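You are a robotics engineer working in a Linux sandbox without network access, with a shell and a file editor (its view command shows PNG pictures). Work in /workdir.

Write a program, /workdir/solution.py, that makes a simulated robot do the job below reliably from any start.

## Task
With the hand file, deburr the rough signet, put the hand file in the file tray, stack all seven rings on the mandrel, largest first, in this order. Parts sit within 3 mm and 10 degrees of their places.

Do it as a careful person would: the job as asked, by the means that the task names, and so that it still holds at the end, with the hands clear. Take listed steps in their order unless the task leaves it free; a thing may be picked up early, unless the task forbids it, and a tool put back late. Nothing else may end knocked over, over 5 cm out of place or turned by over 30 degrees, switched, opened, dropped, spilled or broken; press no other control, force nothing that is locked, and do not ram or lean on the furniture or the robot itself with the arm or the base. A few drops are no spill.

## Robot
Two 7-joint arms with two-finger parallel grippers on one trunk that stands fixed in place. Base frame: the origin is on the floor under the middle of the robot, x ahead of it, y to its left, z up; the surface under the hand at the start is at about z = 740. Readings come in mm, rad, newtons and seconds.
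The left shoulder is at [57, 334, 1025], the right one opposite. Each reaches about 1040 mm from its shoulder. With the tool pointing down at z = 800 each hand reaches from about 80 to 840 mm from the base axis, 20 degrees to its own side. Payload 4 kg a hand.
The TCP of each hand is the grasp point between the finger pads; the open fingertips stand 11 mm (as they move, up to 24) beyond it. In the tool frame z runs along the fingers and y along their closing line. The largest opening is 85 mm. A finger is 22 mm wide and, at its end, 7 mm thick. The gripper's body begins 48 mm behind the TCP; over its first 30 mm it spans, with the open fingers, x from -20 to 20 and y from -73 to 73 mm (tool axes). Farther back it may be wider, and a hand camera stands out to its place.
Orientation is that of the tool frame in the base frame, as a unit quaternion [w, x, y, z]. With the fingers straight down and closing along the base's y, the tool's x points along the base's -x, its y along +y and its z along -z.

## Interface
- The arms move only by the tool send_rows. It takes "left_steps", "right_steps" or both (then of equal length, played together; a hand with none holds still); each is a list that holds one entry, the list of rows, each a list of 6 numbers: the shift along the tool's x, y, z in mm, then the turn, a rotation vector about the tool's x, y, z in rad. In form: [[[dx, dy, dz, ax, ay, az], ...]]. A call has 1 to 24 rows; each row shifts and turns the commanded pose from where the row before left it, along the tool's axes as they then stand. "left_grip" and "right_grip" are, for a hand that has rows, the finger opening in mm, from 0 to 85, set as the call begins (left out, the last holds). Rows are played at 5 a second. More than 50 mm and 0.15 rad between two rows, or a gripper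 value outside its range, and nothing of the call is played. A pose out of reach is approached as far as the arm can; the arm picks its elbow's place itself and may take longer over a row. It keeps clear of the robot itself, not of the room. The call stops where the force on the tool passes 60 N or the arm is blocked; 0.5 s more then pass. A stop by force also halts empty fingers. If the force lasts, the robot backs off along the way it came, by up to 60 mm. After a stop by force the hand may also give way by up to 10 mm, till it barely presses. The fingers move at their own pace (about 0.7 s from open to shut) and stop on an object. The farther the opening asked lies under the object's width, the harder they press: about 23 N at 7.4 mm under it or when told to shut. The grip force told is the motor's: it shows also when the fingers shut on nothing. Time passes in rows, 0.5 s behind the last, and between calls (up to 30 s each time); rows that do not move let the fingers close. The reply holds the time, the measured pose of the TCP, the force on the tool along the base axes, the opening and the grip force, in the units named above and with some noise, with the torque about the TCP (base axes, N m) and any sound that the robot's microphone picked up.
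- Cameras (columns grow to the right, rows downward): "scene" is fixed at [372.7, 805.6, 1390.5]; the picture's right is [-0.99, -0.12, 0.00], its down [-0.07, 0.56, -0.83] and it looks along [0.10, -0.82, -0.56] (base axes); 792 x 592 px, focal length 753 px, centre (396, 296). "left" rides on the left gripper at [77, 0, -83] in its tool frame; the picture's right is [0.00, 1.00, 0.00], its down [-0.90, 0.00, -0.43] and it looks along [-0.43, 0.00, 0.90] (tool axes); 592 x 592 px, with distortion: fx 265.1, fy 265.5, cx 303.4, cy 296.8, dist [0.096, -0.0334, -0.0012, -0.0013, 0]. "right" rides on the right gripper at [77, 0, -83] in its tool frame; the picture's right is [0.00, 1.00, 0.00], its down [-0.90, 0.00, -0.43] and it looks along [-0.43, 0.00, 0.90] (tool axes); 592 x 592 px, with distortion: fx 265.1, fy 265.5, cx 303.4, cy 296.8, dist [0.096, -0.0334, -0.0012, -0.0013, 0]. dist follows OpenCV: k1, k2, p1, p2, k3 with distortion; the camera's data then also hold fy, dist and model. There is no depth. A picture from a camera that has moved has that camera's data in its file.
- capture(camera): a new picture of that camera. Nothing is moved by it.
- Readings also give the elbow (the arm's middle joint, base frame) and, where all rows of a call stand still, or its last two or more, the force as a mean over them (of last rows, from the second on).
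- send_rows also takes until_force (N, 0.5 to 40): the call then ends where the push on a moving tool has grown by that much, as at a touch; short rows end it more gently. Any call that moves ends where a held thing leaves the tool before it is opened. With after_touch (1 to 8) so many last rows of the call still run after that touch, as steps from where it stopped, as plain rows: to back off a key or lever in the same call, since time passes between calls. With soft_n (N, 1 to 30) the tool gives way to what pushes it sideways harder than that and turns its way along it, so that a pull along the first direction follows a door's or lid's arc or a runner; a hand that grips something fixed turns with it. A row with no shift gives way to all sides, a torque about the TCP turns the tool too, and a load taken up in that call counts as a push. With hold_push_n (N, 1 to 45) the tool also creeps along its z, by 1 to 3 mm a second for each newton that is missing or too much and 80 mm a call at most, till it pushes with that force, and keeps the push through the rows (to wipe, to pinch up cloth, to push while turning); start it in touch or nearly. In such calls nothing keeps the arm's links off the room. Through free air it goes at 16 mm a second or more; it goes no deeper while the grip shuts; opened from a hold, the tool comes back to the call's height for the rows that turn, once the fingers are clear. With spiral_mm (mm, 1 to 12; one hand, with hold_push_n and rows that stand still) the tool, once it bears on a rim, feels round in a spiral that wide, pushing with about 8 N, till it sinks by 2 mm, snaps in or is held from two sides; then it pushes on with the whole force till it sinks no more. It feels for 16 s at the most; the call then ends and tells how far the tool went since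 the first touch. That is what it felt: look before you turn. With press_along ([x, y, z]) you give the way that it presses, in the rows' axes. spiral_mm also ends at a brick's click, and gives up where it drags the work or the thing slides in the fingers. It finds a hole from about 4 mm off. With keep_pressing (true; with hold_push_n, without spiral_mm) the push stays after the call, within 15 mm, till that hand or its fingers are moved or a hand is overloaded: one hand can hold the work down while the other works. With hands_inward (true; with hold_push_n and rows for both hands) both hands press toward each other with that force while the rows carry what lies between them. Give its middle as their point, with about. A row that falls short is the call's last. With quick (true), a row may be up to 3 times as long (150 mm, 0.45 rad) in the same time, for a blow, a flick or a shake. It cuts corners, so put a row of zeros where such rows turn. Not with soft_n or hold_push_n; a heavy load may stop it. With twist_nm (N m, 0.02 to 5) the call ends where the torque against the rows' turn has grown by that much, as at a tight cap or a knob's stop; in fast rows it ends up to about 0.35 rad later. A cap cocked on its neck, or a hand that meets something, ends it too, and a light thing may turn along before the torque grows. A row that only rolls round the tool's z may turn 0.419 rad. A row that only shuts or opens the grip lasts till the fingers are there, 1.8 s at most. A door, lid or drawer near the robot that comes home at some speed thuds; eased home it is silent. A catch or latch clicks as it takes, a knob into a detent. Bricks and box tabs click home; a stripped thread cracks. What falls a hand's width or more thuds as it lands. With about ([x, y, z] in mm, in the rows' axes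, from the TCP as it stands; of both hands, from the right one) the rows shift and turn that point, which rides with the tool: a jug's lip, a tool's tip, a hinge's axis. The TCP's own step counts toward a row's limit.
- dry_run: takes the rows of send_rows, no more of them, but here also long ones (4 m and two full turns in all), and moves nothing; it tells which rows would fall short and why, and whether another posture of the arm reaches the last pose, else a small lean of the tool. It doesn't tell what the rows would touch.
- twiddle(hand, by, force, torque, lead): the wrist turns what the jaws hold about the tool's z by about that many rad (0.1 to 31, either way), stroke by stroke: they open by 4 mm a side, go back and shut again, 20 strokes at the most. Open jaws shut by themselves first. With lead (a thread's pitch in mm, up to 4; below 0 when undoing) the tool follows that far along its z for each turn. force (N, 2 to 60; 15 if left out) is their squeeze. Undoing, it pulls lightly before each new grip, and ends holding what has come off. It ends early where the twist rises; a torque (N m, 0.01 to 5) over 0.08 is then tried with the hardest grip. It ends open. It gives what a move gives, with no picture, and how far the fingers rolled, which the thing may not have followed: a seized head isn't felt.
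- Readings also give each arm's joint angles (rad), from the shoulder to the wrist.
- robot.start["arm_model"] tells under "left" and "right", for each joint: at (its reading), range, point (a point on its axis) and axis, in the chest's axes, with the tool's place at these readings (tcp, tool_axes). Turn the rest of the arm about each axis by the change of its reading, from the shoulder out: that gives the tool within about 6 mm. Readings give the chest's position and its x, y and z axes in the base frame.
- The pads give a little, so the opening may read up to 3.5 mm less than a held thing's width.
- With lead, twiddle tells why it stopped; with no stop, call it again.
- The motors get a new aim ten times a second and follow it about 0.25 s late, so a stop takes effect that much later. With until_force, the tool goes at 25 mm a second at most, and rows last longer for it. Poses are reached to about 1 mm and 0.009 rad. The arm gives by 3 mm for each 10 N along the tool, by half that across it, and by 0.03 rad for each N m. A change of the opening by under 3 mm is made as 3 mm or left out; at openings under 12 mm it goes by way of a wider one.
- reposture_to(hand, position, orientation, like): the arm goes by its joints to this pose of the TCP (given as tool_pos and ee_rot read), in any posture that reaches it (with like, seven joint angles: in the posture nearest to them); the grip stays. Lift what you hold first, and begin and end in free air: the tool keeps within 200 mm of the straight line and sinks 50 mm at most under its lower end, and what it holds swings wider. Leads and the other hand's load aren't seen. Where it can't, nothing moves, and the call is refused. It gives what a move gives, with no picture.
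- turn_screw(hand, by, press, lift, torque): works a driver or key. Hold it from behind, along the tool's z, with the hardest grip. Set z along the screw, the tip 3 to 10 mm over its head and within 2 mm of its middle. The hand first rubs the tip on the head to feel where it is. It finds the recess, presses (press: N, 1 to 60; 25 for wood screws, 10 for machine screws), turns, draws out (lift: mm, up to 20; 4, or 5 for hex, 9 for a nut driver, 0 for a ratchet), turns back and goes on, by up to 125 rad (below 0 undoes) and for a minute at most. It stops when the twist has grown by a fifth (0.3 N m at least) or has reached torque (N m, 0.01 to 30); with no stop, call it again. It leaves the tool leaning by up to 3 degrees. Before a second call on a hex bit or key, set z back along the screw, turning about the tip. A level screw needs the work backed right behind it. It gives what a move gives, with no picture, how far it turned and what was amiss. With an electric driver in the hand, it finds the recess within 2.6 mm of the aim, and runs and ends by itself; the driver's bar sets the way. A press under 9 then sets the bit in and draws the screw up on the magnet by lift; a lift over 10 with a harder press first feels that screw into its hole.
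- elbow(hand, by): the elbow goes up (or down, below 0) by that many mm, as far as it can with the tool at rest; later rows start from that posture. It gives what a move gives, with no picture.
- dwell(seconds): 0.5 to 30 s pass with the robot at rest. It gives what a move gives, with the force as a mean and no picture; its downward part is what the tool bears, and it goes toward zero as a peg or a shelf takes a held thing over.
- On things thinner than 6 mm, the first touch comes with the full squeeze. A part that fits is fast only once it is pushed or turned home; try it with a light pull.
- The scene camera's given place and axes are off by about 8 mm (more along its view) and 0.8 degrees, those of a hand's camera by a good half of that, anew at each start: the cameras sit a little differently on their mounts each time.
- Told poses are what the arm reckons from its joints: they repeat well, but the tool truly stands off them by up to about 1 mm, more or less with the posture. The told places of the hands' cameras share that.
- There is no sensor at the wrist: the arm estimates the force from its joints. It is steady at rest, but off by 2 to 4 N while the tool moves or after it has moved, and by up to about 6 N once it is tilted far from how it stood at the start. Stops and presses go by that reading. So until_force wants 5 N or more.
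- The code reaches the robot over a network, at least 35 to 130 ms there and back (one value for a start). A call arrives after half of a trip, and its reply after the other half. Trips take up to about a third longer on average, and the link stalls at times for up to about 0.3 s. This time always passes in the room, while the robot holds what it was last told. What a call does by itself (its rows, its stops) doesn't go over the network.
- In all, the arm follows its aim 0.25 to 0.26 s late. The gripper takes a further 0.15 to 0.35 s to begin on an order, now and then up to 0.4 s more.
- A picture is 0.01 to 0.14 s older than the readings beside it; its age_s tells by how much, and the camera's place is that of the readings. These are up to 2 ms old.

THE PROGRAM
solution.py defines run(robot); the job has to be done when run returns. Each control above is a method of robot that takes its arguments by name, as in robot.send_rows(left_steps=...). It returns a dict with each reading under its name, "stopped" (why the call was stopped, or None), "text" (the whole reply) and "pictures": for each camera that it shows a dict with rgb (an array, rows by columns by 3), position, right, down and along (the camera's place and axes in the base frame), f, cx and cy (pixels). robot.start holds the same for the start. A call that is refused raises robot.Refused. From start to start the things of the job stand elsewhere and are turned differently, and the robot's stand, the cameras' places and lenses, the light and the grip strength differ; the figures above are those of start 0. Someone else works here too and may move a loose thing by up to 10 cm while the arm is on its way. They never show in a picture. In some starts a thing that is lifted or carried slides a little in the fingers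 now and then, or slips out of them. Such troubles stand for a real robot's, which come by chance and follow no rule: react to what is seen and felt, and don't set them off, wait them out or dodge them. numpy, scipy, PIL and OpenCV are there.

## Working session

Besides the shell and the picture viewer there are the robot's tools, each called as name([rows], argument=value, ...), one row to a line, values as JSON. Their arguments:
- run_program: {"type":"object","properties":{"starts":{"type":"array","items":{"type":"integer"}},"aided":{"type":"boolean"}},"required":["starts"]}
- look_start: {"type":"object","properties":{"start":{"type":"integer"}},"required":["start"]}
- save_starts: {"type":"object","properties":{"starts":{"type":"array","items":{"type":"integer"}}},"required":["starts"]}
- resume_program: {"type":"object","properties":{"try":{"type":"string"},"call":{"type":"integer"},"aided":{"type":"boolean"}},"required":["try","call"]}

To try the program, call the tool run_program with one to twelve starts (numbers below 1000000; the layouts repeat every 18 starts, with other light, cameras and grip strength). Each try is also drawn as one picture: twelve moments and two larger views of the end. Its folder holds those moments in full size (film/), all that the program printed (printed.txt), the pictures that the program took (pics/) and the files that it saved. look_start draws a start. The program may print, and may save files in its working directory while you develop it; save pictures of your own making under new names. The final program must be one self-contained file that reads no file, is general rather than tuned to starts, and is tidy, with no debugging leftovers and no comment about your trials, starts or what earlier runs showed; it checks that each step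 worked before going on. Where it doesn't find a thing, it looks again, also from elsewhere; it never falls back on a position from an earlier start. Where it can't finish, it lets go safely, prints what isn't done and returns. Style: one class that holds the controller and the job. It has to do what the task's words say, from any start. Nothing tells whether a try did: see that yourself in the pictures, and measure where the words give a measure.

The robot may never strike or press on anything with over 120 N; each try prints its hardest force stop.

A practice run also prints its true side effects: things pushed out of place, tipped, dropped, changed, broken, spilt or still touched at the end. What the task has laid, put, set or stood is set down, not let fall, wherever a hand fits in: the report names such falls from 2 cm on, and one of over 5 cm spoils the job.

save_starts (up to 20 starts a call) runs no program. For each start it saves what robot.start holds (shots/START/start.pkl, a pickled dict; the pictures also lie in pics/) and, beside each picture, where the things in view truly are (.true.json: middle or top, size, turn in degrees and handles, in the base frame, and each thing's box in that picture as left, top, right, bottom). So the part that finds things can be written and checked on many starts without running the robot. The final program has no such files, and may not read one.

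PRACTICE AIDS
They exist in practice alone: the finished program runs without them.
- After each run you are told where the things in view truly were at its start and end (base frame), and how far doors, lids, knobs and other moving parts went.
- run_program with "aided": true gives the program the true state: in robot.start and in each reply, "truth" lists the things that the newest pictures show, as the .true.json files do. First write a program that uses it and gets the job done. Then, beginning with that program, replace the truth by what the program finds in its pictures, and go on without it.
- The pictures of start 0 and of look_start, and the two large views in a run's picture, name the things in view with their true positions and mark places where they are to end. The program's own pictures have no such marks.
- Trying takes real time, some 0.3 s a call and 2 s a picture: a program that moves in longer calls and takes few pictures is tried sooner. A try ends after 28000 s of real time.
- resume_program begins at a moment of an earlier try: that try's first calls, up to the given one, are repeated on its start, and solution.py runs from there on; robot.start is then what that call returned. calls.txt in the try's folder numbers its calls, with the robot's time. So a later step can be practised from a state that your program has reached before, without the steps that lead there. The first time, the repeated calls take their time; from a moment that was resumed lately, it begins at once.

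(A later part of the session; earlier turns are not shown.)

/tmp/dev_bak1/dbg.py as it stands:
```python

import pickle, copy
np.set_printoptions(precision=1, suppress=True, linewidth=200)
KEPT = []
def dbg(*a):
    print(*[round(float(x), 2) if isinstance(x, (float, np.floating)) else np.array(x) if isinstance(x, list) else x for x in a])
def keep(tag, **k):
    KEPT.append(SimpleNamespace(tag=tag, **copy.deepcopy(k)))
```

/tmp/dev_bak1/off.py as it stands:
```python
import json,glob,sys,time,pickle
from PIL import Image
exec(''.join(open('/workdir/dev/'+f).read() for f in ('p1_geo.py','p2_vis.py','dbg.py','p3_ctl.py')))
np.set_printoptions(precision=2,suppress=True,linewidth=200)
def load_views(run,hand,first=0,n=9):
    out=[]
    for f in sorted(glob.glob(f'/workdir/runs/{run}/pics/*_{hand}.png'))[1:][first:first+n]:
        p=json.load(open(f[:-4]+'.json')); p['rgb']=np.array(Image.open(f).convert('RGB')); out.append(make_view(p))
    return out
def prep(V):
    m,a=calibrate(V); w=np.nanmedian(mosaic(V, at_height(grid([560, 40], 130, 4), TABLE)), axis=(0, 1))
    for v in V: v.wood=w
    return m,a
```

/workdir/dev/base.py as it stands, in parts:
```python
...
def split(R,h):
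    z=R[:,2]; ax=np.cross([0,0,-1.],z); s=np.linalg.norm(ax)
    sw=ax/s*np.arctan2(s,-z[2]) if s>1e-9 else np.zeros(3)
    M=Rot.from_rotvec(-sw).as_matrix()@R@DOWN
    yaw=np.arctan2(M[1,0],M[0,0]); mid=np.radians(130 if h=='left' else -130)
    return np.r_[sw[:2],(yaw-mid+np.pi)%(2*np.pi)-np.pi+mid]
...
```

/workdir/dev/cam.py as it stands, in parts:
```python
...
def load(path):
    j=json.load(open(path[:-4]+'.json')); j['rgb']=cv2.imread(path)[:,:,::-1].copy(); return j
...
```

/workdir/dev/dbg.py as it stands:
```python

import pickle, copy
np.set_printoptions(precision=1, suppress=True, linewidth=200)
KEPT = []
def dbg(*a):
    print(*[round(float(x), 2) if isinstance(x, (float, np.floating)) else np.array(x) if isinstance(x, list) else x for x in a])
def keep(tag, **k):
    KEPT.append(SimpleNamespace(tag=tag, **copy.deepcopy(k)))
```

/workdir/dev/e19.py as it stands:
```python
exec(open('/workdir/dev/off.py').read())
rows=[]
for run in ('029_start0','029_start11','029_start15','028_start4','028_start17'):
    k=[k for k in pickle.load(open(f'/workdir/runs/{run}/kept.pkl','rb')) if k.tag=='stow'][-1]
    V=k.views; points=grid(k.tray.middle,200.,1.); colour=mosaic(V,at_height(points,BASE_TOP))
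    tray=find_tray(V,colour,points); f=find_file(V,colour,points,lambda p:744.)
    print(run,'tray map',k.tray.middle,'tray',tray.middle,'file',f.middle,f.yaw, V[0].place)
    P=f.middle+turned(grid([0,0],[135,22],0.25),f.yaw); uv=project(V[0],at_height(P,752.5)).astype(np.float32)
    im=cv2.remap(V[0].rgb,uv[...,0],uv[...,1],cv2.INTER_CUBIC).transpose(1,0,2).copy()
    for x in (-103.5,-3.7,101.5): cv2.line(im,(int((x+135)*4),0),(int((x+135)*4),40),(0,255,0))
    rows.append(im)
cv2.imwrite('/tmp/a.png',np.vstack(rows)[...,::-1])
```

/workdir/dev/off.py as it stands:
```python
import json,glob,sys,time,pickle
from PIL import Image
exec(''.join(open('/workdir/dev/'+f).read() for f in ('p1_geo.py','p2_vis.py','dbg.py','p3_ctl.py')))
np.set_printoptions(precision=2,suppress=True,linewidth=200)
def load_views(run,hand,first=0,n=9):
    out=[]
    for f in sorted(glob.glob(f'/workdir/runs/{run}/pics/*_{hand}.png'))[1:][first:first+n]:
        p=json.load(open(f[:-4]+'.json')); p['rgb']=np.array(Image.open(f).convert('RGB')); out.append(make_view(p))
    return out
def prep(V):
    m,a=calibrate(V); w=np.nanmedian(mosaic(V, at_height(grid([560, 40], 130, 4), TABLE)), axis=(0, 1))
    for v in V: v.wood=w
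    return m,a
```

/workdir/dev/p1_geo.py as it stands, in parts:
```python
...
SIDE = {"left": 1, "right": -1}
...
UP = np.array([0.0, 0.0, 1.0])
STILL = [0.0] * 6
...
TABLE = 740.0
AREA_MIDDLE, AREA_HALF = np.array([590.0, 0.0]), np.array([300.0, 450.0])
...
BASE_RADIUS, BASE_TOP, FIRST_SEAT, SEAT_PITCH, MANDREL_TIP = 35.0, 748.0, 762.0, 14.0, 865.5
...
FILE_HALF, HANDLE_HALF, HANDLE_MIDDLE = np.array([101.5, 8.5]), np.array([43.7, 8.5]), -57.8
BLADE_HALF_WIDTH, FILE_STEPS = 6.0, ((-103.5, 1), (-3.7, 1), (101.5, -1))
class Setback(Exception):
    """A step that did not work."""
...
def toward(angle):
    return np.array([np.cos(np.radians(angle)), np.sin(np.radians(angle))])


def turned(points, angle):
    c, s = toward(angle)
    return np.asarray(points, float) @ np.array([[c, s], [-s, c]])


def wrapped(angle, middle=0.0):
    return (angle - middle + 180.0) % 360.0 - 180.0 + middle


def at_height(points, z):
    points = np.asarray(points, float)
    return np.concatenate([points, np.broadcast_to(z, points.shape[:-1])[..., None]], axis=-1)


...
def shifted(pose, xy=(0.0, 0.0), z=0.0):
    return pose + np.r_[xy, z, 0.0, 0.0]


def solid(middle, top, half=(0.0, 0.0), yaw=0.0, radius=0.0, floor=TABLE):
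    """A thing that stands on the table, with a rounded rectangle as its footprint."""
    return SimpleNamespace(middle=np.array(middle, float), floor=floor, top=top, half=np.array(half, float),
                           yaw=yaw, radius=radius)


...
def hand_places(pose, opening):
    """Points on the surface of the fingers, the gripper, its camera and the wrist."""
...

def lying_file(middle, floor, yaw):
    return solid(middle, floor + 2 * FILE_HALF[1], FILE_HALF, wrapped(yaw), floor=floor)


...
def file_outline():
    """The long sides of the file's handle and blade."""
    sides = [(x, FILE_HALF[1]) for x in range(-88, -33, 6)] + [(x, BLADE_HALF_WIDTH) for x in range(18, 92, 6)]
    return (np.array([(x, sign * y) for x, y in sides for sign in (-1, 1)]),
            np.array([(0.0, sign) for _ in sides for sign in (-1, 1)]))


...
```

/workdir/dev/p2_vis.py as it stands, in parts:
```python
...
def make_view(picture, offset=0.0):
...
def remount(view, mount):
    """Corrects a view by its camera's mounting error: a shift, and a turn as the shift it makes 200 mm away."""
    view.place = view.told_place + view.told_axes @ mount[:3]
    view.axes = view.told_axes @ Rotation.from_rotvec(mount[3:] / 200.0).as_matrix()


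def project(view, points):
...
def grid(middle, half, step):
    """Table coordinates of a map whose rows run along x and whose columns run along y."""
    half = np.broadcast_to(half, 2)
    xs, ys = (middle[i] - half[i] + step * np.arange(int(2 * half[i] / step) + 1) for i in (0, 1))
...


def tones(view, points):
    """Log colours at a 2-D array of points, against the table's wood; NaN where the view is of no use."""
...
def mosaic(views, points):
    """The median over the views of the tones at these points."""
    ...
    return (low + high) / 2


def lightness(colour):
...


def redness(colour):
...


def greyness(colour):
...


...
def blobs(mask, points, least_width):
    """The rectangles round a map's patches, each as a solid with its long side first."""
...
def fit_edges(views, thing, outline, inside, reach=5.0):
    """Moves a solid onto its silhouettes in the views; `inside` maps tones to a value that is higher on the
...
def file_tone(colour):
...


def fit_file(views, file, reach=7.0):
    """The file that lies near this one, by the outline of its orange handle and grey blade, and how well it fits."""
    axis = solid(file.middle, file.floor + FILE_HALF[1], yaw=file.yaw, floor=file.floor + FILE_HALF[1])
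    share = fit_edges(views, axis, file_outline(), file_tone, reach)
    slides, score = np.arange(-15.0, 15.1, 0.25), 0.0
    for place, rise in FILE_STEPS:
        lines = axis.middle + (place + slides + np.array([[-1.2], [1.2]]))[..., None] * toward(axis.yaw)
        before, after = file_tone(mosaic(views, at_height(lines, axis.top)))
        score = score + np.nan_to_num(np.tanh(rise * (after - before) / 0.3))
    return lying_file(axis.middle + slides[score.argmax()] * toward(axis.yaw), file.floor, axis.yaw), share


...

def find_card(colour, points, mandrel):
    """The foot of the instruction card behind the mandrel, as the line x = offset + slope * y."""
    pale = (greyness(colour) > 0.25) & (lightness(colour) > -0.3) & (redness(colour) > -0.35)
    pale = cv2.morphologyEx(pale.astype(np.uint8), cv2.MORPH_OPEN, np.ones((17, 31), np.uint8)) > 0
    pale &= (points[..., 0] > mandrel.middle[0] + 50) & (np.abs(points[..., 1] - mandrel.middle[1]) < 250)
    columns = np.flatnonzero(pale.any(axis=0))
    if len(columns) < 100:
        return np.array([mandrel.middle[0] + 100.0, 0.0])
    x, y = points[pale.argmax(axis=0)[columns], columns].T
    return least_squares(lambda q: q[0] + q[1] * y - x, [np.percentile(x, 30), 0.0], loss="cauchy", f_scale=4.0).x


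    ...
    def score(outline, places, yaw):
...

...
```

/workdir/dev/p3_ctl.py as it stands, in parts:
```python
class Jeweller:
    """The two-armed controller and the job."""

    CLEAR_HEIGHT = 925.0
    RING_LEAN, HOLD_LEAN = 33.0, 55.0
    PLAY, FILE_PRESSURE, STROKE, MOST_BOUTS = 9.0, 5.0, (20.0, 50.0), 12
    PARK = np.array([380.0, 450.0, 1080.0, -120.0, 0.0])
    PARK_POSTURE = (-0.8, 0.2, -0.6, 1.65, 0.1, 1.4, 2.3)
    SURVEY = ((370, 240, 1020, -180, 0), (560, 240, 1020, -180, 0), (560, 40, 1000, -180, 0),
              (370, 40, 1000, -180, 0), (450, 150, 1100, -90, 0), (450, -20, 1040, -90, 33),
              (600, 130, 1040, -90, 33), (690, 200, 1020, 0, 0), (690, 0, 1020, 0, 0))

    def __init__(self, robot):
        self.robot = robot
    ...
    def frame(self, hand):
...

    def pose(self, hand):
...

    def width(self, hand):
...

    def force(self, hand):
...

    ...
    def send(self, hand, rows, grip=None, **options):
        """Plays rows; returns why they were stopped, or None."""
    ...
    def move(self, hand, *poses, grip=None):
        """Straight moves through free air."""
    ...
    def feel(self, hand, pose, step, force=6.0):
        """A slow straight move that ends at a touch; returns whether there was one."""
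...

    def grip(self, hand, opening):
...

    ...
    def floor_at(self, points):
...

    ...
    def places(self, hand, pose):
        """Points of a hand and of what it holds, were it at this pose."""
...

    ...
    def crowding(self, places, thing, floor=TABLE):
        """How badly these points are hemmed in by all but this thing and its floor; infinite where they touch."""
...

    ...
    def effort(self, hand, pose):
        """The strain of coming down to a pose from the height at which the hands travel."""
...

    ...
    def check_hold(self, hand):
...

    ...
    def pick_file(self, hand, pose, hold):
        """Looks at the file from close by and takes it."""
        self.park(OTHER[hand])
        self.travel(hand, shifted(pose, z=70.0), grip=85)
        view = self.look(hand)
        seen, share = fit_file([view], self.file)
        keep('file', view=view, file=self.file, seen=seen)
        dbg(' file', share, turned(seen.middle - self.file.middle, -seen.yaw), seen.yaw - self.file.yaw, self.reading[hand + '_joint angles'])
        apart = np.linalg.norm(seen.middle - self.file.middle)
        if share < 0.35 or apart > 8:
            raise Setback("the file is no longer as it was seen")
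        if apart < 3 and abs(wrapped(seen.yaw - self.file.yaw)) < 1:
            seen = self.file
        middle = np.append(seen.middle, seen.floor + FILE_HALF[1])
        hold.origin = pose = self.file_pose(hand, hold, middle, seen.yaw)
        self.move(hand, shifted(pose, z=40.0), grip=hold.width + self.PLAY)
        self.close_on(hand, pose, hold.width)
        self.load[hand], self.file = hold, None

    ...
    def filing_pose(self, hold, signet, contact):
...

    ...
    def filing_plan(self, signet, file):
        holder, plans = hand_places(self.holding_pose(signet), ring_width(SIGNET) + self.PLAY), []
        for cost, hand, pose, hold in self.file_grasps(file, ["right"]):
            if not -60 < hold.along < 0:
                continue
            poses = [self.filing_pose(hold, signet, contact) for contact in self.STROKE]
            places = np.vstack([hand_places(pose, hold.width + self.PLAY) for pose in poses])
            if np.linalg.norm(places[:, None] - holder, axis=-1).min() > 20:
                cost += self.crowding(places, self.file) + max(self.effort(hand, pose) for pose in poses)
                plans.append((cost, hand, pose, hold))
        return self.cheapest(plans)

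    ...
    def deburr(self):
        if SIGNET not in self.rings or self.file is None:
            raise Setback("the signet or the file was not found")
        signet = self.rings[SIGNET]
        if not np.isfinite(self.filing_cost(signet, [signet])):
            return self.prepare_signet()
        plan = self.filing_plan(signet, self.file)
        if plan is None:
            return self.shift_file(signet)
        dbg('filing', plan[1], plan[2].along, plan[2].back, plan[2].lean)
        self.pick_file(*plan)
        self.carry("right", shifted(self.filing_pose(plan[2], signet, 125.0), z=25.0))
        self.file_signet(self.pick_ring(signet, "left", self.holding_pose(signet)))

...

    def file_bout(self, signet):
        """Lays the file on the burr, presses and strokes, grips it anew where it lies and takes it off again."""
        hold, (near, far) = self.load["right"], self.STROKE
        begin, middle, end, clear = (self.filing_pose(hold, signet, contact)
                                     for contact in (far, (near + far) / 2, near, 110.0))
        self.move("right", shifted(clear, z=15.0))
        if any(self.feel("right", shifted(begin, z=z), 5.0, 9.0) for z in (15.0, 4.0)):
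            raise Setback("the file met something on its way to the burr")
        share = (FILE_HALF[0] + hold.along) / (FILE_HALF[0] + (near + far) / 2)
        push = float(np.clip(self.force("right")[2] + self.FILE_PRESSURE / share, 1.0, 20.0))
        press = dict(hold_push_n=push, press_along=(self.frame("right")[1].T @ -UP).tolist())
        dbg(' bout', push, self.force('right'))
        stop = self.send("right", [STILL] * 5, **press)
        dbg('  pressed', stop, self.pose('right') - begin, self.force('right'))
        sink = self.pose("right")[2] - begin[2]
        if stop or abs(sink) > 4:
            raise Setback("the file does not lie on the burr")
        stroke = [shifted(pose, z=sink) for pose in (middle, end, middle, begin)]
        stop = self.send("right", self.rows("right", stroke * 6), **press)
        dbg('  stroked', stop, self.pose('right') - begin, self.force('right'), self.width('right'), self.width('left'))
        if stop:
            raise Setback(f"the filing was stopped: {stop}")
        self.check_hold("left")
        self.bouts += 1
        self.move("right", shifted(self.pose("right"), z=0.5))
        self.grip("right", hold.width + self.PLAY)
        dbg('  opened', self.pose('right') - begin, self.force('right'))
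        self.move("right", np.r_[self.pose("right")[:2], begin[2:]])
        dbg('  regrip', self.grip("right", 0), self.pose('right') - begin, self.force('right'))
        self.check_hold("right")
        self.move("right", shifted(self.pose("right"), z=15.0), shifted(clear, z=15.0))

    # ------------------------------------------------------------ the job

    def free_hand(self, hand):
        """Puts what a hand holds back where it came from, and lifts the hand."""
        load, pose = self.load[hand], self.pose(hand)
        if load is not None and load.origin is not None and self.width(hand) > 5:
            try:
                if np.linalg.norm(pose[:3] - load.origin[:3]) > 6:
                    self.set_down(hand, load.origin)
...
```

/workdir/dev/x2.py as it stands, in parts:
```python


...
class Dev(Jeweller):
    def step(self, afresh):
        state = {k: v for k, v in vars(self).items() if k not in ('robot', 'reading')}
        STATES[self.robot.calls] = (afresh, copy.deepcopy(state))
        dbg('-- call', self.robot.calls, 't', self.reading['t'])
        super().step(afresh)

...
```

View /tmp/a.png

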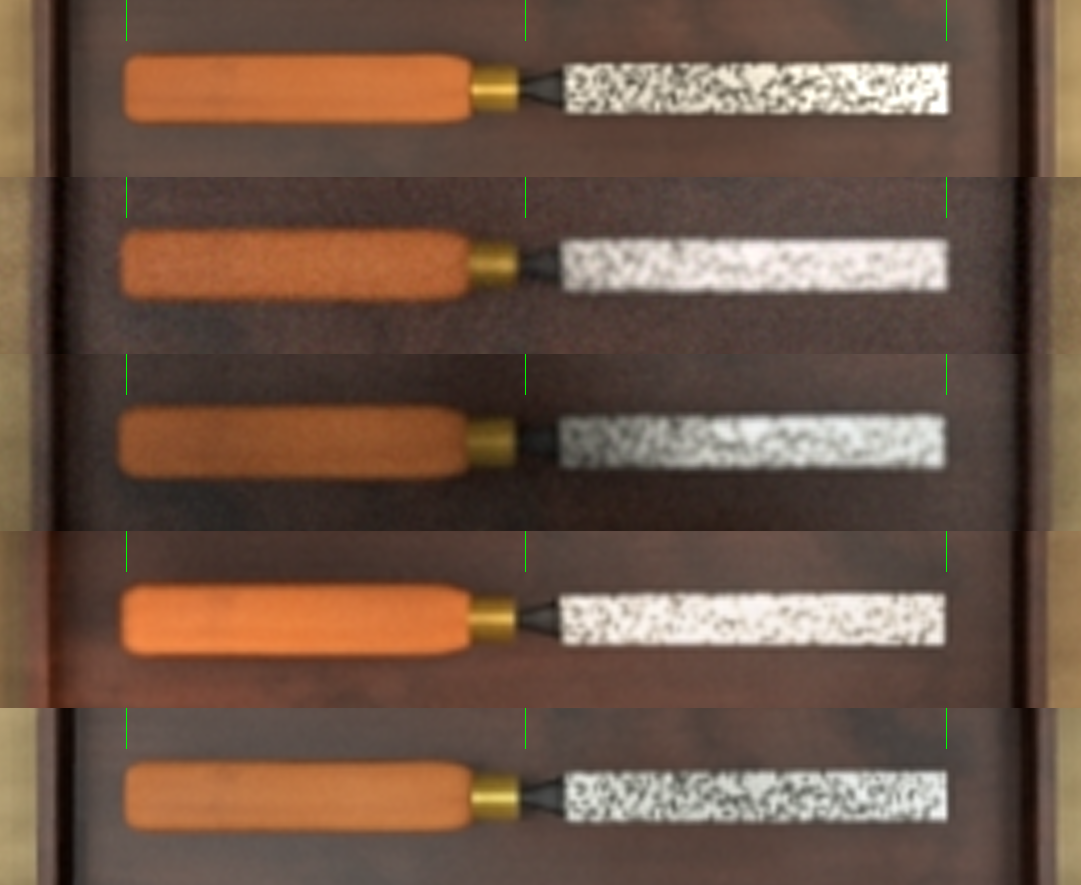

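```bash
cd /workdir && cp dev/p2_vis.py dev/p2_vis_029.bak && python - <<'EOF'
p='dev/p2_vis.py'; s=open(p).read()
def rep(a,b):
    global s
    assert s.count(a)==1,(s.count(a),a)
    s=s.replace(a,b)
rep("""    return lying_file(axis.middle + slides[score.argmax()] * toward(axis.yaw), file.floor, axis.yaw), share
""","""    middle, errors = axis.middle + slides[score.argmax()] * toward(axis.yaw), []
    for place, _ in FILE_STEPS[::2]:
        lines = middle + turned(grid([place, 0.0], [6.0, 3.0], 0.5), axis.yaw)
        colour = np.exp(mosaic(views, at_height(lines, axis.top))).mean(axis=1)
        after, change = colour[-6:].mean(axis=0), colour[:6].mean(axis=0) - colour[-6:].mean(axis=0)
        errors.append(12.5 * (((colour - after) @ change).mean() / (change @ change + 1e-6) - 0.5))
    if np.abs(errors).max() < 3:
        middle = middle + np.mean(errors) * toward(axis.yaw)
    return lying_file(middle, file.floor, axis.yaw), share
""")
open(p,'w').write(s)
EOF
python dev/e19.py; cat dev/data.py; cat dev/e16.py
```

```text
029_start0 tray map [380.29  39.72] tray [380.36  39.75] file [381.46  40.59] -89.66048385565088 [ 377.89   39.37 1028.46]
029_start11 tray map [ 430.45 -159.6 ] tray [ 431.03 -159.55] file [ 432.11 -160.17] 89.4625072172908 [ 432.86 -158.41 1021.98]
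029_start15 tray map [428.61  89.52] tray [428.44  89.41] file [427.93  88.08] 90.07984604152631 [ 427.79   90.02 1033.86]
028_start4 tray map [375.81  33.08] tray [375.61  32.93] file [375.23  33.33] 94.13285189405951 [ 376.89   35.17 1034.4 ]
028_start17 tray map [ 430.15 -110.14] tray [ 430.44 -110.02] file [ 431.23 -108.41] -90.04144099234259 [ 436.77 -114.51 1025.11]
import sys,glob; sys.path.insert(0,'/workdir/dev')
from cal import *
def surveys():
    for f in sorted(glob.glob('/workdir/runs/02[01]_start*')):
        log=pickle.load(open(f+'/survey.pkl','rb')); X=pickle.load(open(f+'/cal.pkl','rb')); V=[]; T={}
        for l in log:
            v=View(l['pic']); v.set(X[l['hand']]); v.hand=l['hand']; V.append(v)
            for t in l['truth']:
                if 'centre' in t: T[(t['name'],tuple(t['centre']))]=t
        yield f.split('_')[-1],V,list(T.values()),log
def rings(T): return sorted([t for t in T if t['name'] in('filigree ring','plain band','rough signet')],key=lambda t:-sum(t['size'][:2]))
def samp(v,P):
    uv=v.project(P).astype(np.float32); return cv2.remap(v.rgb,uv[...,0],uv[...,1],cv2.INTER_CUBIC)
def run(robot):
    b=B(robot); b.send('right',Z)
    p,R=b.pose('right')
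    p=np.array([475,-120,777.5])
    def info(tag):
        r=robot.capture(camera='right')
        print(tag,b.last['t'],b.last['right_tool_pos'],b.last['right_contact_force'],b.last['left_contact_force'],[(t['centre'],t['tilt'],t['foot_top_z']) for t in r['truth'] if t['name'] in ('hand file','rough signet')])
    def look():
        b.go('right',p+[0,-10,14],R); b.go('right',p+[0,-100,14],R); robot.capture(camera='left')
        b.go('right',p+[0,-10,14],R);  b.go('right',p+[0,0,3],R)
    e=np.array([0,np.cos(np.radians(8.5)),np.sin(np.radians(8.5))])
    for push in (2,4,6,9,12,12):
        rows=[[*map(float,R.T@(15*(1,-1,-1,1)[i%4]*e)),0,0,0] for i in range(24)]
        b.go('right',p,R); b.send('right',Z*2); info('before')
        b.send('right',Z*6,hold_push_n=push,press_along=[float(v) for v in R.T@[0,0,-1]]); info('pressed')
        for k in range(2):
            b.send('right',rows,hold_push_n=push,press_along=[float(v) for v in R.T@[0,0,-1]]); info(push)
        look()
```

```bash
cd /workdir && python - <<'EOF'
p='dev/p3_ctl.py'; s=open(p).read()
def rep(a,b):
    global s
    assert s.count(a)==1,(s.count(a),a)
    s=s.replace(a,b)
rep("9.0, 5.0, (20.0, 50.0), 12","9.0, 4.5, (20.0, 50.0), 12")
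rep("""        apart = np.linalg.norm(seen.middle - self.file.middle)
        if share < 0.35 or apart > 8:
            raise Setback("the file is no longer as it was seen")
        if apart < 3 and abs(wrapped(seen.yaw - self.file.yaw)) < 1:
            seen = self.file
        middle = np.append(seen.middle, seen.floor + FILE_HALF[1])
""","""        along, aside = turned(seen.middle - self.file.middle, -seen.yaw)
        if share < 0.35 or np.hypot(along, aside) > 9:
            raise Setback("the file is no longer as it was seen")
        middle = np.append(seen.middle - along * toward(seen.yaw), seen.floor + FILE_HALF[1])
""")
rep("""            if np.linalg.norm(places[:, None] - holder, axis=-1).min() > 20:
                cost += self.crowding(places, self.file) + max(self.effort(hand, pose) for pose in poses)
""","""            apart = np.linalg.norm(places[:, None] - holder, axis=-1).min()
            if apart > 35:
                cost += self.crowding(places, self.file) + max(self.effort(hand, pose) for pose in poses)
""")
a=s.index("    def file_bout(self"); b=s.index("    # ------------------------------------------------------------ the job")
s=s[:a]+'''    def file_bout(self, signet):
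        """Lays the file on the burr, strokes it to and fro under a light push, and takes it off again."""
        hold, (near, far) = self.load["right"], self.STROKE
        begin, middle, end, clear = (self.filing_pose(hold, signet, contact)
                                     for contact in (far, (near + far) / 2, near, self.FILE_CLEAR))
        self.move("right", shifted(clear, z=15.0))
        if any(self.feel("right", shifted(begin, z=z), 5.0, 9.0) for z in (15.0, 4.0)):
            raise Setback("the file met something on its way to the burr")
        share = (FILE_HALF[0] + hold.along) / (FILE_HALF[0] + (near + far) / 2)
        push = float(np.clip(self.force("right")[2] + self.FILE_PRESSURE / share, 1.0, 20.0))
        dbg(' bout', push, self.force('right'))
        self.press([STILL] * 5, push)
        dbg('  pressed', self.pose('right') - begin, self.force('right'))
        if abs(self.pose("right")[2] - begin[2]) > 4:
            raise Setback("the file does not lie on the burr")
        for stroke in range(6):
            sink = self.pose("right")[2] - begin[2]
            rows = self.rows("right", [shifted(pose, z=sink) for pose in (middle, end, middle, begin)])
            self.press([STILL, *rows, STILL], push)
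            dbg('  stroked', self.pose('right') - begin, self.force('right'), self.width('right'), self.width('left'))
            if stroke == 5 or hand_places(self.pose("right"), hold.width)[:, 2].min() < TABLE + 3:
                self.regrip_file(begin)
        self.bouts += 1
        self.move("right", shifted(self.pose("right"), z=15.0), shifted(clear, z=15.0))

    def press(self, rows, push):
        """Plays rows with the right hand bearing straight down."""
        stop = self.send("right", rows, hold_push_n=push, press_along=(self.frame("right")[1].T @ -UP).tolist())
        if stop:
            raise Setback(f"the filing was stopped: {stop}")
        self.check_hold("left")

    def regrip_file(self, pose):
        """Strokes work the handle up between the pads: this takes it at the height of this pose again."""
        self.send("right", self.rows("right", [shifted(self.pose("right"), z=1.0)]))
        self.grip("right", self.load["right"].width + self.PLAY)
        dbg('  opened', self.pose('right') - pose, self.force('right'))
        self.send("right", self.rows("right", [np.r_[self.pose("right")[:2], pose[2:]]]) + [STILL])
        self.grip("right", 0)
        dbg('  regrip', self.width("right"), self.pose('right') - pose, self.force('right'))
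        self.check_hold("right")

'''+s[b:]
rep("shifted(self.filing_pose(plan[2], signet, 125.0), z=25.0)","shifted(self.filing_pose(plan[2], signet, self.FILE_CLEAR), z=25.0)")
rep("    PLAY, FILE_PRESSURE, STROKE, MOST_BOUTS = 9.0, 4.5, (20.0, 50.0), 12\n","    PLAY = 9.0\n    FILE_PRESSURE, STROKE, FILE_CLEAR, MOST_BOUTS = 4.5, (20.0, 50.0), 122.0, 12\n")
open(p,'w').write(s)
p='dev/x2.py'; s=open(p).read()
rep("if k not in ('robot', 'reading')","if k not in ('robot', 'reading', 'step')")
open(p,'w').write(s)
EOF
cat >> dev/off.py <<'EOF'
def survey_at(run,call):
    """Views of the survey in the step that begins at this call, and the controller's state after it."""
    S=pickle.load(open(f'/workdir/runs/{run}/states.pkl','rb')); later=[c for c in S if c>call]; end=min(later) if later else 10**6
    j=Jeweller(SimpleNamespace(start={})); vars(j).update(S[end if later else call][1]); V=[]
    for f in sorted(glob.glob(f'/workdir/runs/{run}/pics/*.png')):
        n,hand=f.split('/')[-1][:-4].split('_')
        if call<int(n)<=end and hand in SIDE:
            p=json.load(open(f[:-4]+'.json')); p['rgb']=np.array(Image.open(f).convert('RGB')); v=make_view(p,j.offset[hand]); remount(v,j.mount[hand]); v.wood=j.wood[hand]; V.append(v)
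    return j,V
EOF
cat > dev/e20.py <<'EOF'
exec(open('/workdir/dev/off.py').read())
j,V=survey_at('029_start9',165); print(len(V))
points=grid(AREA_MIDDLE,AREA_HALF,1.); colour=mosaic(V,at_height(points,BASE_TOP))
mask=(redness(colour) > 0.22) & (greyness(colour) < -0.3) & (lightness(colour) > -1.5)
for b in blobs(mask,points,7):
    print(b.middle,b.half,b.yaw,[fit_file(V,lying_file(b.middle-HANDLE_MIDDLE*toward(y),740.,y))[1] for y in (b.yaw,b.yaw+180)])
ims=[]
for z in (748,756,765):
    P=grid([582,-15],[60,130],0.4); c=mosaic(V,at_height(P,z)); ims.append(np.clip(np.exp(np.nan_to_num(c)+j.wood['left']),0,255).astype(np.uint8))
cv2.imwrite('/tmp/a.png',np.vstack(ims)[...,::-1])
EOF
python dev/e20.py; python dev/plan_test.py 2>&1 | cut -c1-150
```

```text
16
[577.1  -75.01] [43.18  9.03] 83.774169921875 [np.float64(0.28489483747609945), np.float64(0.23620309050772628)]
0 [585.  60.] 2s R2(29/12) >90B RF(42/0,-42,180) L2(-90/55) lane90,-9 >90T tray L0(-70/33) >M-75 L1(0/33) >M-75 L2(90/33) >M-90 L3(-70/33) >M-75 L4(-7
1 [585. -40.] 3s L2(-51/0) >-180B RF(-63/12,-42,0) L2(-90/55) lane90,0 >90T tray L0(-80/33) >M-75 R1(90/33) >M75 R2(-90/33) >M90 L3(-70/33) >M-75 R4(9
2 [585. -90.] 3s R2(168/0) >108B RF(16/20,-42,180) >16T RF(16/0,-33,180) L2(-72/55) lane108,9 >90T tray R0(80/33) >M75 L1(-70/33) >M-75 R2(-72/33) >M9
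3 [685. -40.] 3s R2(3/22) >99B RF(59/25,-42,0) L2(-81/55) lane99,0 >107T tray L0(-50/33) >M-60 L1(-50/33) >M-60 R2(-81/33) >M90 R3(90/33) >M60 R4(80/3
4 [585. -40.] 2s R2(52/12) >90B RF(-7/12,-42,0) L2(-90/55) lane90,0 >94T tray L0(-60/33) >M-75 L1(-80/33) >M-75 R2(-90/33) >M90 L3(-70/33) >M-75 R4(70
5 [585. -90.] 2s L2(-4/22) >9B RF(93/0,-42,180) L2(-81/55) lane99,0 >90T tray L0(-90/33) >M-75 R1(60/33) >M75 R2(-81/33) >M90 L3(-70/33) >M-75 L4(-70/
6 [585. -40.] 2s L2(2/12) >-180B RF(-64/12,-42,0) L2(-90/55) lane90,0 >56T tray R0(70/33) >M75 R1(100/33) >M75 R2(-90/33) >M90 L3(-30/33) >M-75 L4(-60
7 [585.  10.] 3s R2(66/0) >90B RF(1/0,-42,180) L2(-90/55) lane90,0 >90T tray R0(90/33) >M75 R1(80/33) >M75 R2(-90/33) >M90 L3(-60/33) >M-75 R4(10/33) 
8 [ 635. -140.] 2s R2(14/33) >90B RF(41/0,-42,180) L2(-90/55) lane90,0 >90T tray L0(-30/33) >M-60 L1(-70/33) >M-60 R2(-90/33) >M90 L3(-60/33) >M-60 R4
9 [685.  60.] 2s L2(-40/22) >-90B RF(-31/0,-42,180) L2(-90/55) lane90,0 >90T tray L0(-70/33) >M-60 L1(-50/33) >M-60 L2(-180/12) >0B L2(-90/33) >M-90 L
10 [635. -40.] 3s R2(120/12) >0B RF(-3/12,-42,0) L2(-90/55) lane90,0 >90T tray R0(50/33) >M75 R1(80/33) >M75 R2(-90/33) >M90 R3(90/33) >M75 R4(90/33) 
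11 [ 635. -140.] 2s R2(-73/0) >90B RF(-64/12,-42,0) L2(-90/55) lane90,0 >90T tray R0(80/33) >M60 R1(80/33) >M60 R2(-90/33) >M90 R3(70/33) >M60 R4(30/3
12 [585. -40.] 2s L2(-126/12) >18B RF(-16/12,-42,0) L2(-72/55) lane108,0 >109T tray L0(-10/33) >M-75 L1(-70/33) >M-75 R2(-72/33) >M90 R3(80/33) >M75 L
13 [635. -90.] 3s L2(-14/33) >-99B RF(2/0,-42,180) L2(-99/55) lane81,0 >90T tray R0(60/33) >M60 R1(90/33) >M60 R2(-99/33) >M90 R3(70/33) >M60 R4(50/33
14 [585. -90.] 2s R2(45/22) >99B RF(-50/12,-42,0) L2(-81/55) lane99,0 >90T tray R0(90/33) >M75 L1(-90/33) >M-75 R2(-81/33) >M90 R3(110/33) >M75 L4(-60
15 [635. 110.] 2s L2(-69/22) >27B RF(43/25,-42,0) L2(-63/55) lane117,18 >90T tray R0(70/33) >M60 L1(-50/33) >M-60 L2(-63/12) >90B L2(-90/33) >M-90 L3(
16 [585. -40.] 4s L0(-80/22) >-80T L2(-113/12) >9B RF(87/25,-42,0) L2(-81/55) lane99,0 >103T tray R0(80/33) >M75 R1(70/33) >M75 R2(-81/33) >M90 L3(-70
17 [635. -90.] 3s L2(-154/12) >0B RF(86/20,3,180) >86T RF(86/0,-42,180) L2(-90/55) lane90,0 >90T tray L0(-60/33) >M-60 R1(100/33) >M60 R2(-90/33) >M90
```

View /tmp/a.png

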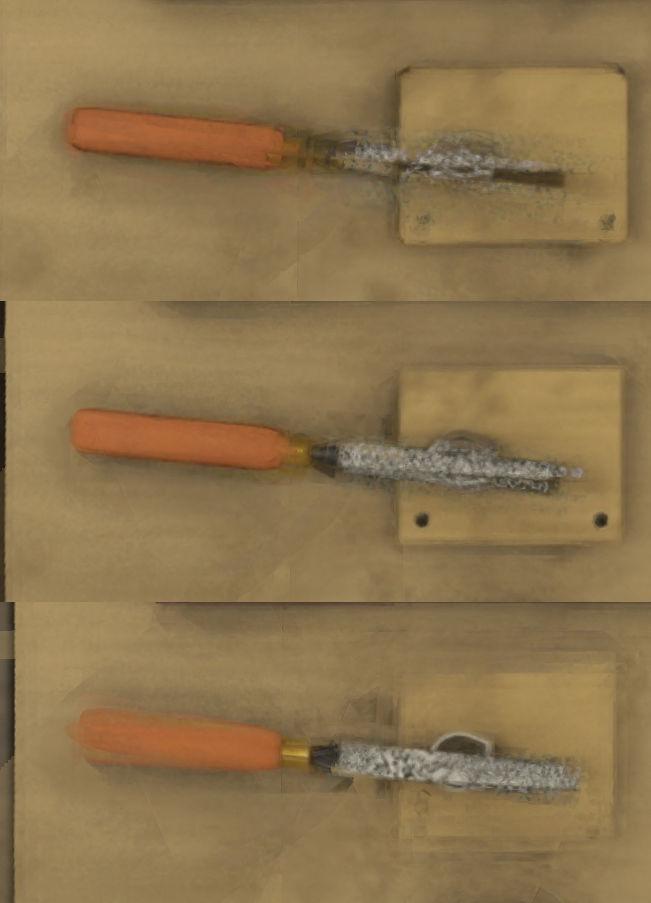

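```bash
cd /workdir && python - <<'EOF'
def rep(a,b):
    global s
    assert s.count(a)==1,(s.count(a),a)
    s=s.replace(a,b)
p='dev/p1_geo.py'; s=open(p).read()
rep('''def lying_file(middle, floor, yaw):
    return solid(middle, floor + 2 * FILE_HALF[1], FILE_HALF, wrapped(yaw), floor=floor)
''','''def lying_file(middle, floor, yaw, pitch=0.0):
    """The hand file; its yaw points along the blade, which rises by the pitch."""
    file = solid(middle, floor + np.abs(toward(pitch)[::-1]) @ FILE_HALF + FILE_HALF[1], FILE_HALF, wrapped(yaw),
                 floor=floor)
    file.pitch, file.centre = pitch, np.append(middle, floor + FILE_HALF[1])
    return file
''')
open(p,'w').write(s)
p='dev/p2_vis.py'; s=open(p).read()
a=s.index("def fit_file("); b=s.index("def find_card(")
s=s[:a]+'''def fit_file(views, file):
    """The file that lies near this one, by the outline of its orange handle and grey blade, and how well it fits."""
    outline, slope = file_outline(), np.tan(np.radians(file.pitch))
    heights = file.centre[2] + slope * outline[0][:, 0]
    axis = solid(file.middle, heights, yaw=file.yaw, floor=heights)
    share = fit_edges(views, axis, outline, file_tone, 7.0)

    def colours(points):
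        return mosaic(views, at_height(axis.middle + turned(points, axis.yaw), file.centre[2] + slope * points[..., 0]))

    slides, score, errors = np.arange(-15.0, 15.1, 0.25), 0.0, []
    for place, rise in FILE_STEPS:
        before, after = file_tone(colours((place + slides + np.array([[-1.2], [1.2]]))[..., None] * [1.0, 0.0]))
        score = score + np.nan_to_num(np.tanh(rise * (after - before) / 0.3))
    slide = slides[score.argmax()]
    for end, _ in FILE_STEPS[::2]:
        line = np.exp(colours(grid([end + slide, 0.0], [6.0, 3.0], 0.5))).mean(axis=1)
        after, change = line[-6:].mean(axis=0), line[:6].mean(axis=0) - line[-6:].mean(axis=0)
        errors.append(12.5 * (((line - after) @ change).mean() / (change @ change + 1e-6) - 0.5))
    if np.abs(errors).max() < 3:
        slide += np.mean(errors)
    return lying_file(axis.middle + slide * toward(axis.yaw), file.floor, axis.yaw, file.pitch), share


def find_file(views, colour, points, floor_at):
    """The hand file, by its handle. It lies level, or else with one end propped up on something."""
    orange = (redness(colour) > 0.22) & (greyness(colour) < -0.3) & (lightness(colour) > -1.5)
    guesses = [(blob.middle - HANDLE_MIDDLE * toward(yaw), float(floor_at(blob.middle)), yaw)
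               for blob in blobs(orange, points, 7) if (np.abs(blob.half - HANDLE_HALF) < [14, 7]).all()
               for yaw in (blob.yaw, blob.yaw + 180)]
    file, best = None, 0.35
    for pitch in (0.0, 3.0, -5.0, 6.0, -8.0, 9.0, -11.0):
        for middle, floor, yaw in guesses:
            if pitch:
                floor = TABLE + FILE_HALF[0] * abs(toward(pitch)[1]) - 7.0 * (pitch < 0)
            fit, share = fit_file(views, lying_file(middle, floor, yaw, pitch))
            if share > best + 0.05 * (file is not None and file.pitch == 0 and pitch != 0):
                file, best = fit, share
        if best > 0.7:
            break
    return file


'''+s[b:]
open(p,'w').write(s)
EOF
cat > dev/e20.py <<'EOF'
exec(open('/workdir/dev/off.py').read())
points=grid(AREA_MIDDLE,AREA_HALF,1.)
for run,call in (('029_start9',165),('029_start9',0),('029_start0',0),('029_start11',0),('029_start15',0),('028_start4',0),('028_start17',0)):
    j,V=survey_at(run,call); colour=mosaic(V,at_height(points,BASE_TOP)); t=time.time()
    f=find_file(V,colour,points,j.floor_at); print(run,len(V),f.middle,round(f.yaw,1),f.pitch,f.floor,time.time()-t,[round(fit_file(V,lying_file(f.middle,740+101.5*abs(toward(p)[1])-7*(p<0),f.yaw,p))[1],2) for p in (0,3,6,9,-5,-8)], round(fit_file(V,lying_file(f.middle-2*HANDLE_MIDDLE*toward(f.yaw+180),f.floor,f.yaw+180))[1],2))
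EOF
python dev/e20.py; python dev/e19.py
```

```text
029_start9 16 [583.14 -16.46] 84.2 6.0 750.6096390216668 0.40264272689819336 [np.float64(0.29), np.float64(0.33), np.float64(0.53), np.float64(0.36), np.float64(0.29), np.float64(0.22)] 0.26
029_start9 14 [638.79 -62.18] 149.1 0.0 740.0 0.35217905044555664 [np.float64(0.63), np.float64(0.21), np.float64(0.19), np.float64(0.2), np.float64(0.39), np.float64(0.37)] 0.26
029_start0 14 [ 630.15 -116.16] -138.3 0.0 740.0 0.3566782474517822 [np.float64(0.51), np.float64(0.26), np.float64(0.28), np.float64(0.14), np.float64(0.4), np.float64(0.38)] 0.09
029_start11 14 [ 711.49 -287.19] -63.5 -5.0 741.8463078888873 0.34794116020202637 [np.float64(0.27), np.float64(0.29), np.float64(0.26), np.float64(0.16), np.float64(0.25), np.float64(0.37)] 0.16
029_start15 14 [669.57 -21.66] 42.9 0.0 740.0 0.38542914390563965 [np.float64(0.59), np.float64(0.32), np.float64(0.23), np.float64(0.2), np.float64(0.44), np.float64(0.36)] 0.13
028_start4 14 [ 484.52 -176.89] -6.9 0.0 740.0 0.3308870792388916 [np.float64(0.57), np.float64(0.15), np.float64(0.12), np.float64(0.19), np.float64(0.38), np.float64(0.33)] 0.15
028_start17 13 [ 585.81 -150.1 ] -93.8 0.0 740.0 0.3394944667816162 [np.float64(0.68), np.float64(0.51), np.float64(0.47), np.float64(0.43), np.float64(0.66), np.float64(0.54)] 0.18
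029_start0 tray map [380.29  39.72] tray [380.36  39.75] file [381.46  40.59] -89.66048385565088 [ 377.89   39.37 1028.46]
029_start11 tray map [ 430.45 -159.6 ] tray [ 431.03 -159.55] file [ 432.23 -160.54] 89.47985266249532 [ 432.86 -158.41 1021.98]
029_start15 tray map [428.61  89.52] tray [428.44  89.41] file [428.01  93.31] 90.11339310679858 [ 427.79   90.02 1033.86]
028_start4 tray map [375.81  33.08] tray [375.61  32.93] file [375.07  34.99] 94.13119982320035 [ 376.89   35.17 1034.4 ]
028_start17 tray map [ 430.15 -110.14] tray [ 430.44 -110.02] file [ 431.23 -108.41] -90.04144099234259 [ 436.77 -114.51 1025.11]
```

```bash
cd /workdir && ls runs/029_start11/pics/*.png | head -24 | xargs -n1 basename | tr '\n' ' '; grep capture runs/029_start11/calls.txt | head -20 | cut -d' ' -f1 | tr '\n' ' '; python - <<'EOF'
def rep(a,b):
    global s
    assert s.count(a)==1,(s.count(a),a)
    s=s.replace(a,b)
p='/workdir/dev/p2_vis.py'; s=open(p).read()
rep("""    heights = file.centre[2] + slope * outline[0][:, 0]
    axis = solid(file.middle, heights, yaw=file.yaw, floor=heights)
""","""    heights, bulges = file.centre[2] + slope * outline[0][:, 0], np.where(outline[0][:, 0] < 0, 2.7, 1.0)
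    axis = solid(file.middle, heights + bulges, yaw=file.yaw, floor=heights - bulges)
""")
open(p,'w').write(s)
EOF
python dev/e20.py | sed 's/np.float64//g'
```

```text
000_left.png 000_right.png 000_scene.png 006_left.png 008_left.png 012_left.png 016_left.png 020_left.png 023_left.png 025_left.png 028_left.png 030_left.png 034_right.png 036_right.png 040_right.png 044_right.png 048_right.png 051_right.png 053_right.png 056_right.png 058_right.png 062_right.png 079_right.png 090_left.png 5 7 10 14 17 19 21 23 25 28 30 33 37 40 42 44 46 48 51 64 029_start9 16 [583.09 -16.45] 84.2 6.0 750.6096390216668 0.38864850997924805 [(0.32), (0.36), (0.68), (0.46), (0.32), (0.17)] 0.21
029_start9 14 [638.86 -62.46] 149.1 0.0 740.0 0.3203623294830322 [(0.63), (0.36), (0.29), (0.21), (0.35), (0.36)] 0.4
029_start0 14 [ 630.18 -116.22] -138.3 0.0 740.0 0.05511188507080078 [(0.71), (0.35), (0.31), (0.12), (0.41), (0.41)] 0.26
029_start11 14 [ 710.49 -284.21] -64.0 0.0 740.0 0.2863962650299072 [(0.59), (0.6), (0.45), (0.34), (0.47), (0.38)] 0.3
029_start15 14 [669.64 -21.72] 43.0 0.0 740.0 0.33066463470458984 [(0.61), (0.44), (0.28), (0.23), (0.47), (0.35)] 0.26
028_start4 14 [ 484.54 -176.99] -6.8 0.0 740.0 0.29416656494140625 [(0.54), (0.23), (0.13), (0.19), (0.38), (0.33)] 0.2
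028_start17 13 [ 585.88 -150.1 ] -93.9 0.0 740.0 0.050606727600097656 [(0.7), (0.54), (0.5), (0.44), (0.67), (0.51)] 0.22
```

```bash
cd /workdir && python - <<'EOF'
s=open('dev/off.py').read()
a=s.index("    for f in sorted(glob.glob(f'/workdir/runs/{run}/pics/*.png')):")
s=s[:a]+'''    caps=[int(l.split()[0]) for l in open(f'/workdir/runs/{run}/calls.txt') if 'capture' in l]
    for n,f in zip(caps,sorted(glob.glob(f'/workdir/runs/{run}/pics/*.png'),key=lambda f:int(f.split('/')[-1].split('_')[0]))[3:]):
        hand=f[:-4].split('_')[-1]
        if call<n<=end:
            p=json.load(open(f[:-4]+'.json')); p['rgb']=np.array(Image.open(f).convert('RGB')); v=make_view(p,j.offset[hand]); remount(v,j.mount[hand]); v.wood=j.wood[hand]; V.append(v)
    return j,V
'''
open('dev/off.py','w').write(s)
EOF
python dev/e20.py | sed 's/np.float64//g'; cat > dev/e21.py <<'EOF'
exec(open('/workdir/dev/off.py').read())
ims=[]
for run in ('029_start11','028_start17'):
    j,V=survey_at(run,0); f=j.file; row=[]
    for v in V[::2]:
        P=f.middle+turned(grid([0,0],[112,16],0.5),f.yaw); c=tones(v,at_height(P,748.5))
        im=np.clip(np.exp(np.nan_to_num(c,nan=-9)+v.wood),0,255).astype(np.uint8); t=np.clip(np.nan_to_num(file_tone(c))*300,0,255).astype(np.uint8)
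        row+= [im,np.dstack([t]*3)]
    ims.append(np.hstack(row)); print([round(fit_file([v],f)[1],2) for v in V[::2]])
cv2.imwrite('/tmp/a.png',np.vstack(ims)[...,::-1])
EOF
python dev/e21.py| sed 's/np.float64//g'
```

```text
029_start9 18 [583.08 -17.  ] 84.2 6.0 750.6096390216668 0.4223368167877197 [(0.34), (0.4), (0.65), (0.52), (0.35), (0.22)] 0.25
029_start9 18 [638.41 -62.08] 149.0 0.0 740.0 0.43130922317504883 [(0.65), (0.41), (0.33), (0.23), (0.4), (0.36)] 0.4
029_start0 18 [ 630.14 -116.42] -138.4 0.0 740.0 0.07024288177490234 [(0.73), (0.43), (0.34), (0.23), (0.41), (0.42)] 0.3
029_start11 18 [ 710.95 -285.51] -64.0 0.0 740.0 0.38609933853149414 [(0.65), (0.56), (0.48), (0.41), (0.38), (0.28)] 0.34
029_start15 18 [669.54 -21.81] 43.0 0.0 740.0 0.42154932022094727 [(0.65), (0.36), (0.33), (0.27), (0.42), (0.32)] 0.27
028_start4 18 [ 484.09 -176.82] -6.9 0.0 740.0 0.3786654472351074 [(0.64), (0.3), (0.28), (0.24), (0.37), (0.35)] 0.26
028_start17 18 [ 585.78 -150.4 ] -93.8 0.0 740.0 0.07076454162597656 [(0.7), (0.43), (0.41), (0.33), (0.61), (0.44)] 0.24Traceback (most recent call last):
  File "/workdir/dev/e21.py", line 9, in <module>
    ims.append(np.hstack(row)); print([round(fit_file([v],f)[1],2) for v in V[::2]])
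                                             ~~~~~~~~^^^^^^^
  File "<string>", line 434, in fit_file
AttributeError: 'types.SimpleNamespace' object has no attribute 'pitch'
```

View /tmp/a.png

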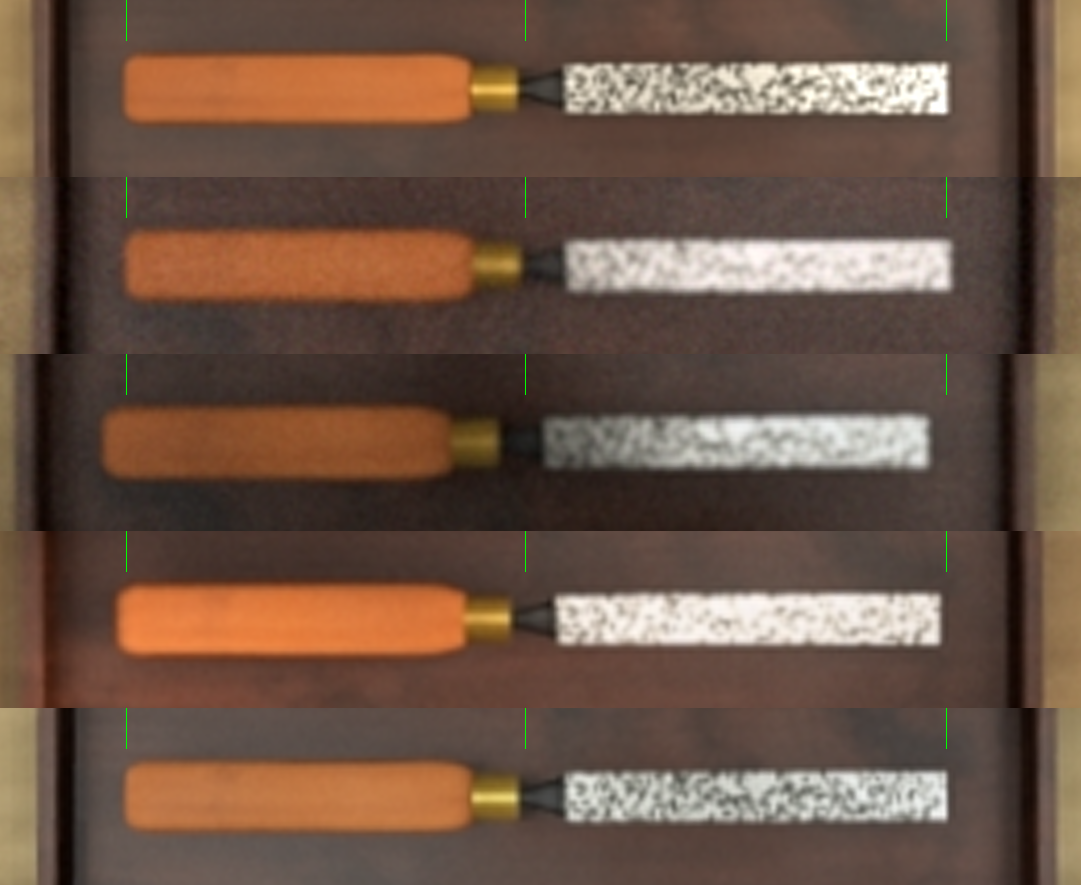

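```bash
cd /workdir && cat > dev/e22.py <<'EOF'
exec(open('/workdir/dev/off.py').read())
ims=[]
for run in sys.argv[1:]:
    k=[k for k in pickle.load(open(f'/workdir/runs/{run}/kept.pkl','rb')) if k.tag=='end'][-1]; v=k.view
    d=k.mandrel.middle-v.place[:2]; d/=np.linalg.norm(d); side=np.array([d[1],-d[0]])
    zs=np.arange(880,740,-0.25); xs=np.arange(-30,30,0.25)
    P=np.concatenate([np.broadcast_to(k.mandrel.middle+xs[:,None]*side,(len(zs),len(xs),2)),np.broadcast_to(zs[:,None,None],(len(zs),len(xs),1))],-1)
    uv=project(v,P).astype(np.float32); ims.append(cv2.remap(v.rgb,uv[...,0],uv[...,1],cv2.INTER_CUBIC))
cv2.imwrite('/tmp/a.png',np.hstack(ims)[...,::-1])
EOF
python dev/e22.py 029_start0 029_start11 029_start15 029_start9
```

```text
(no output)
```

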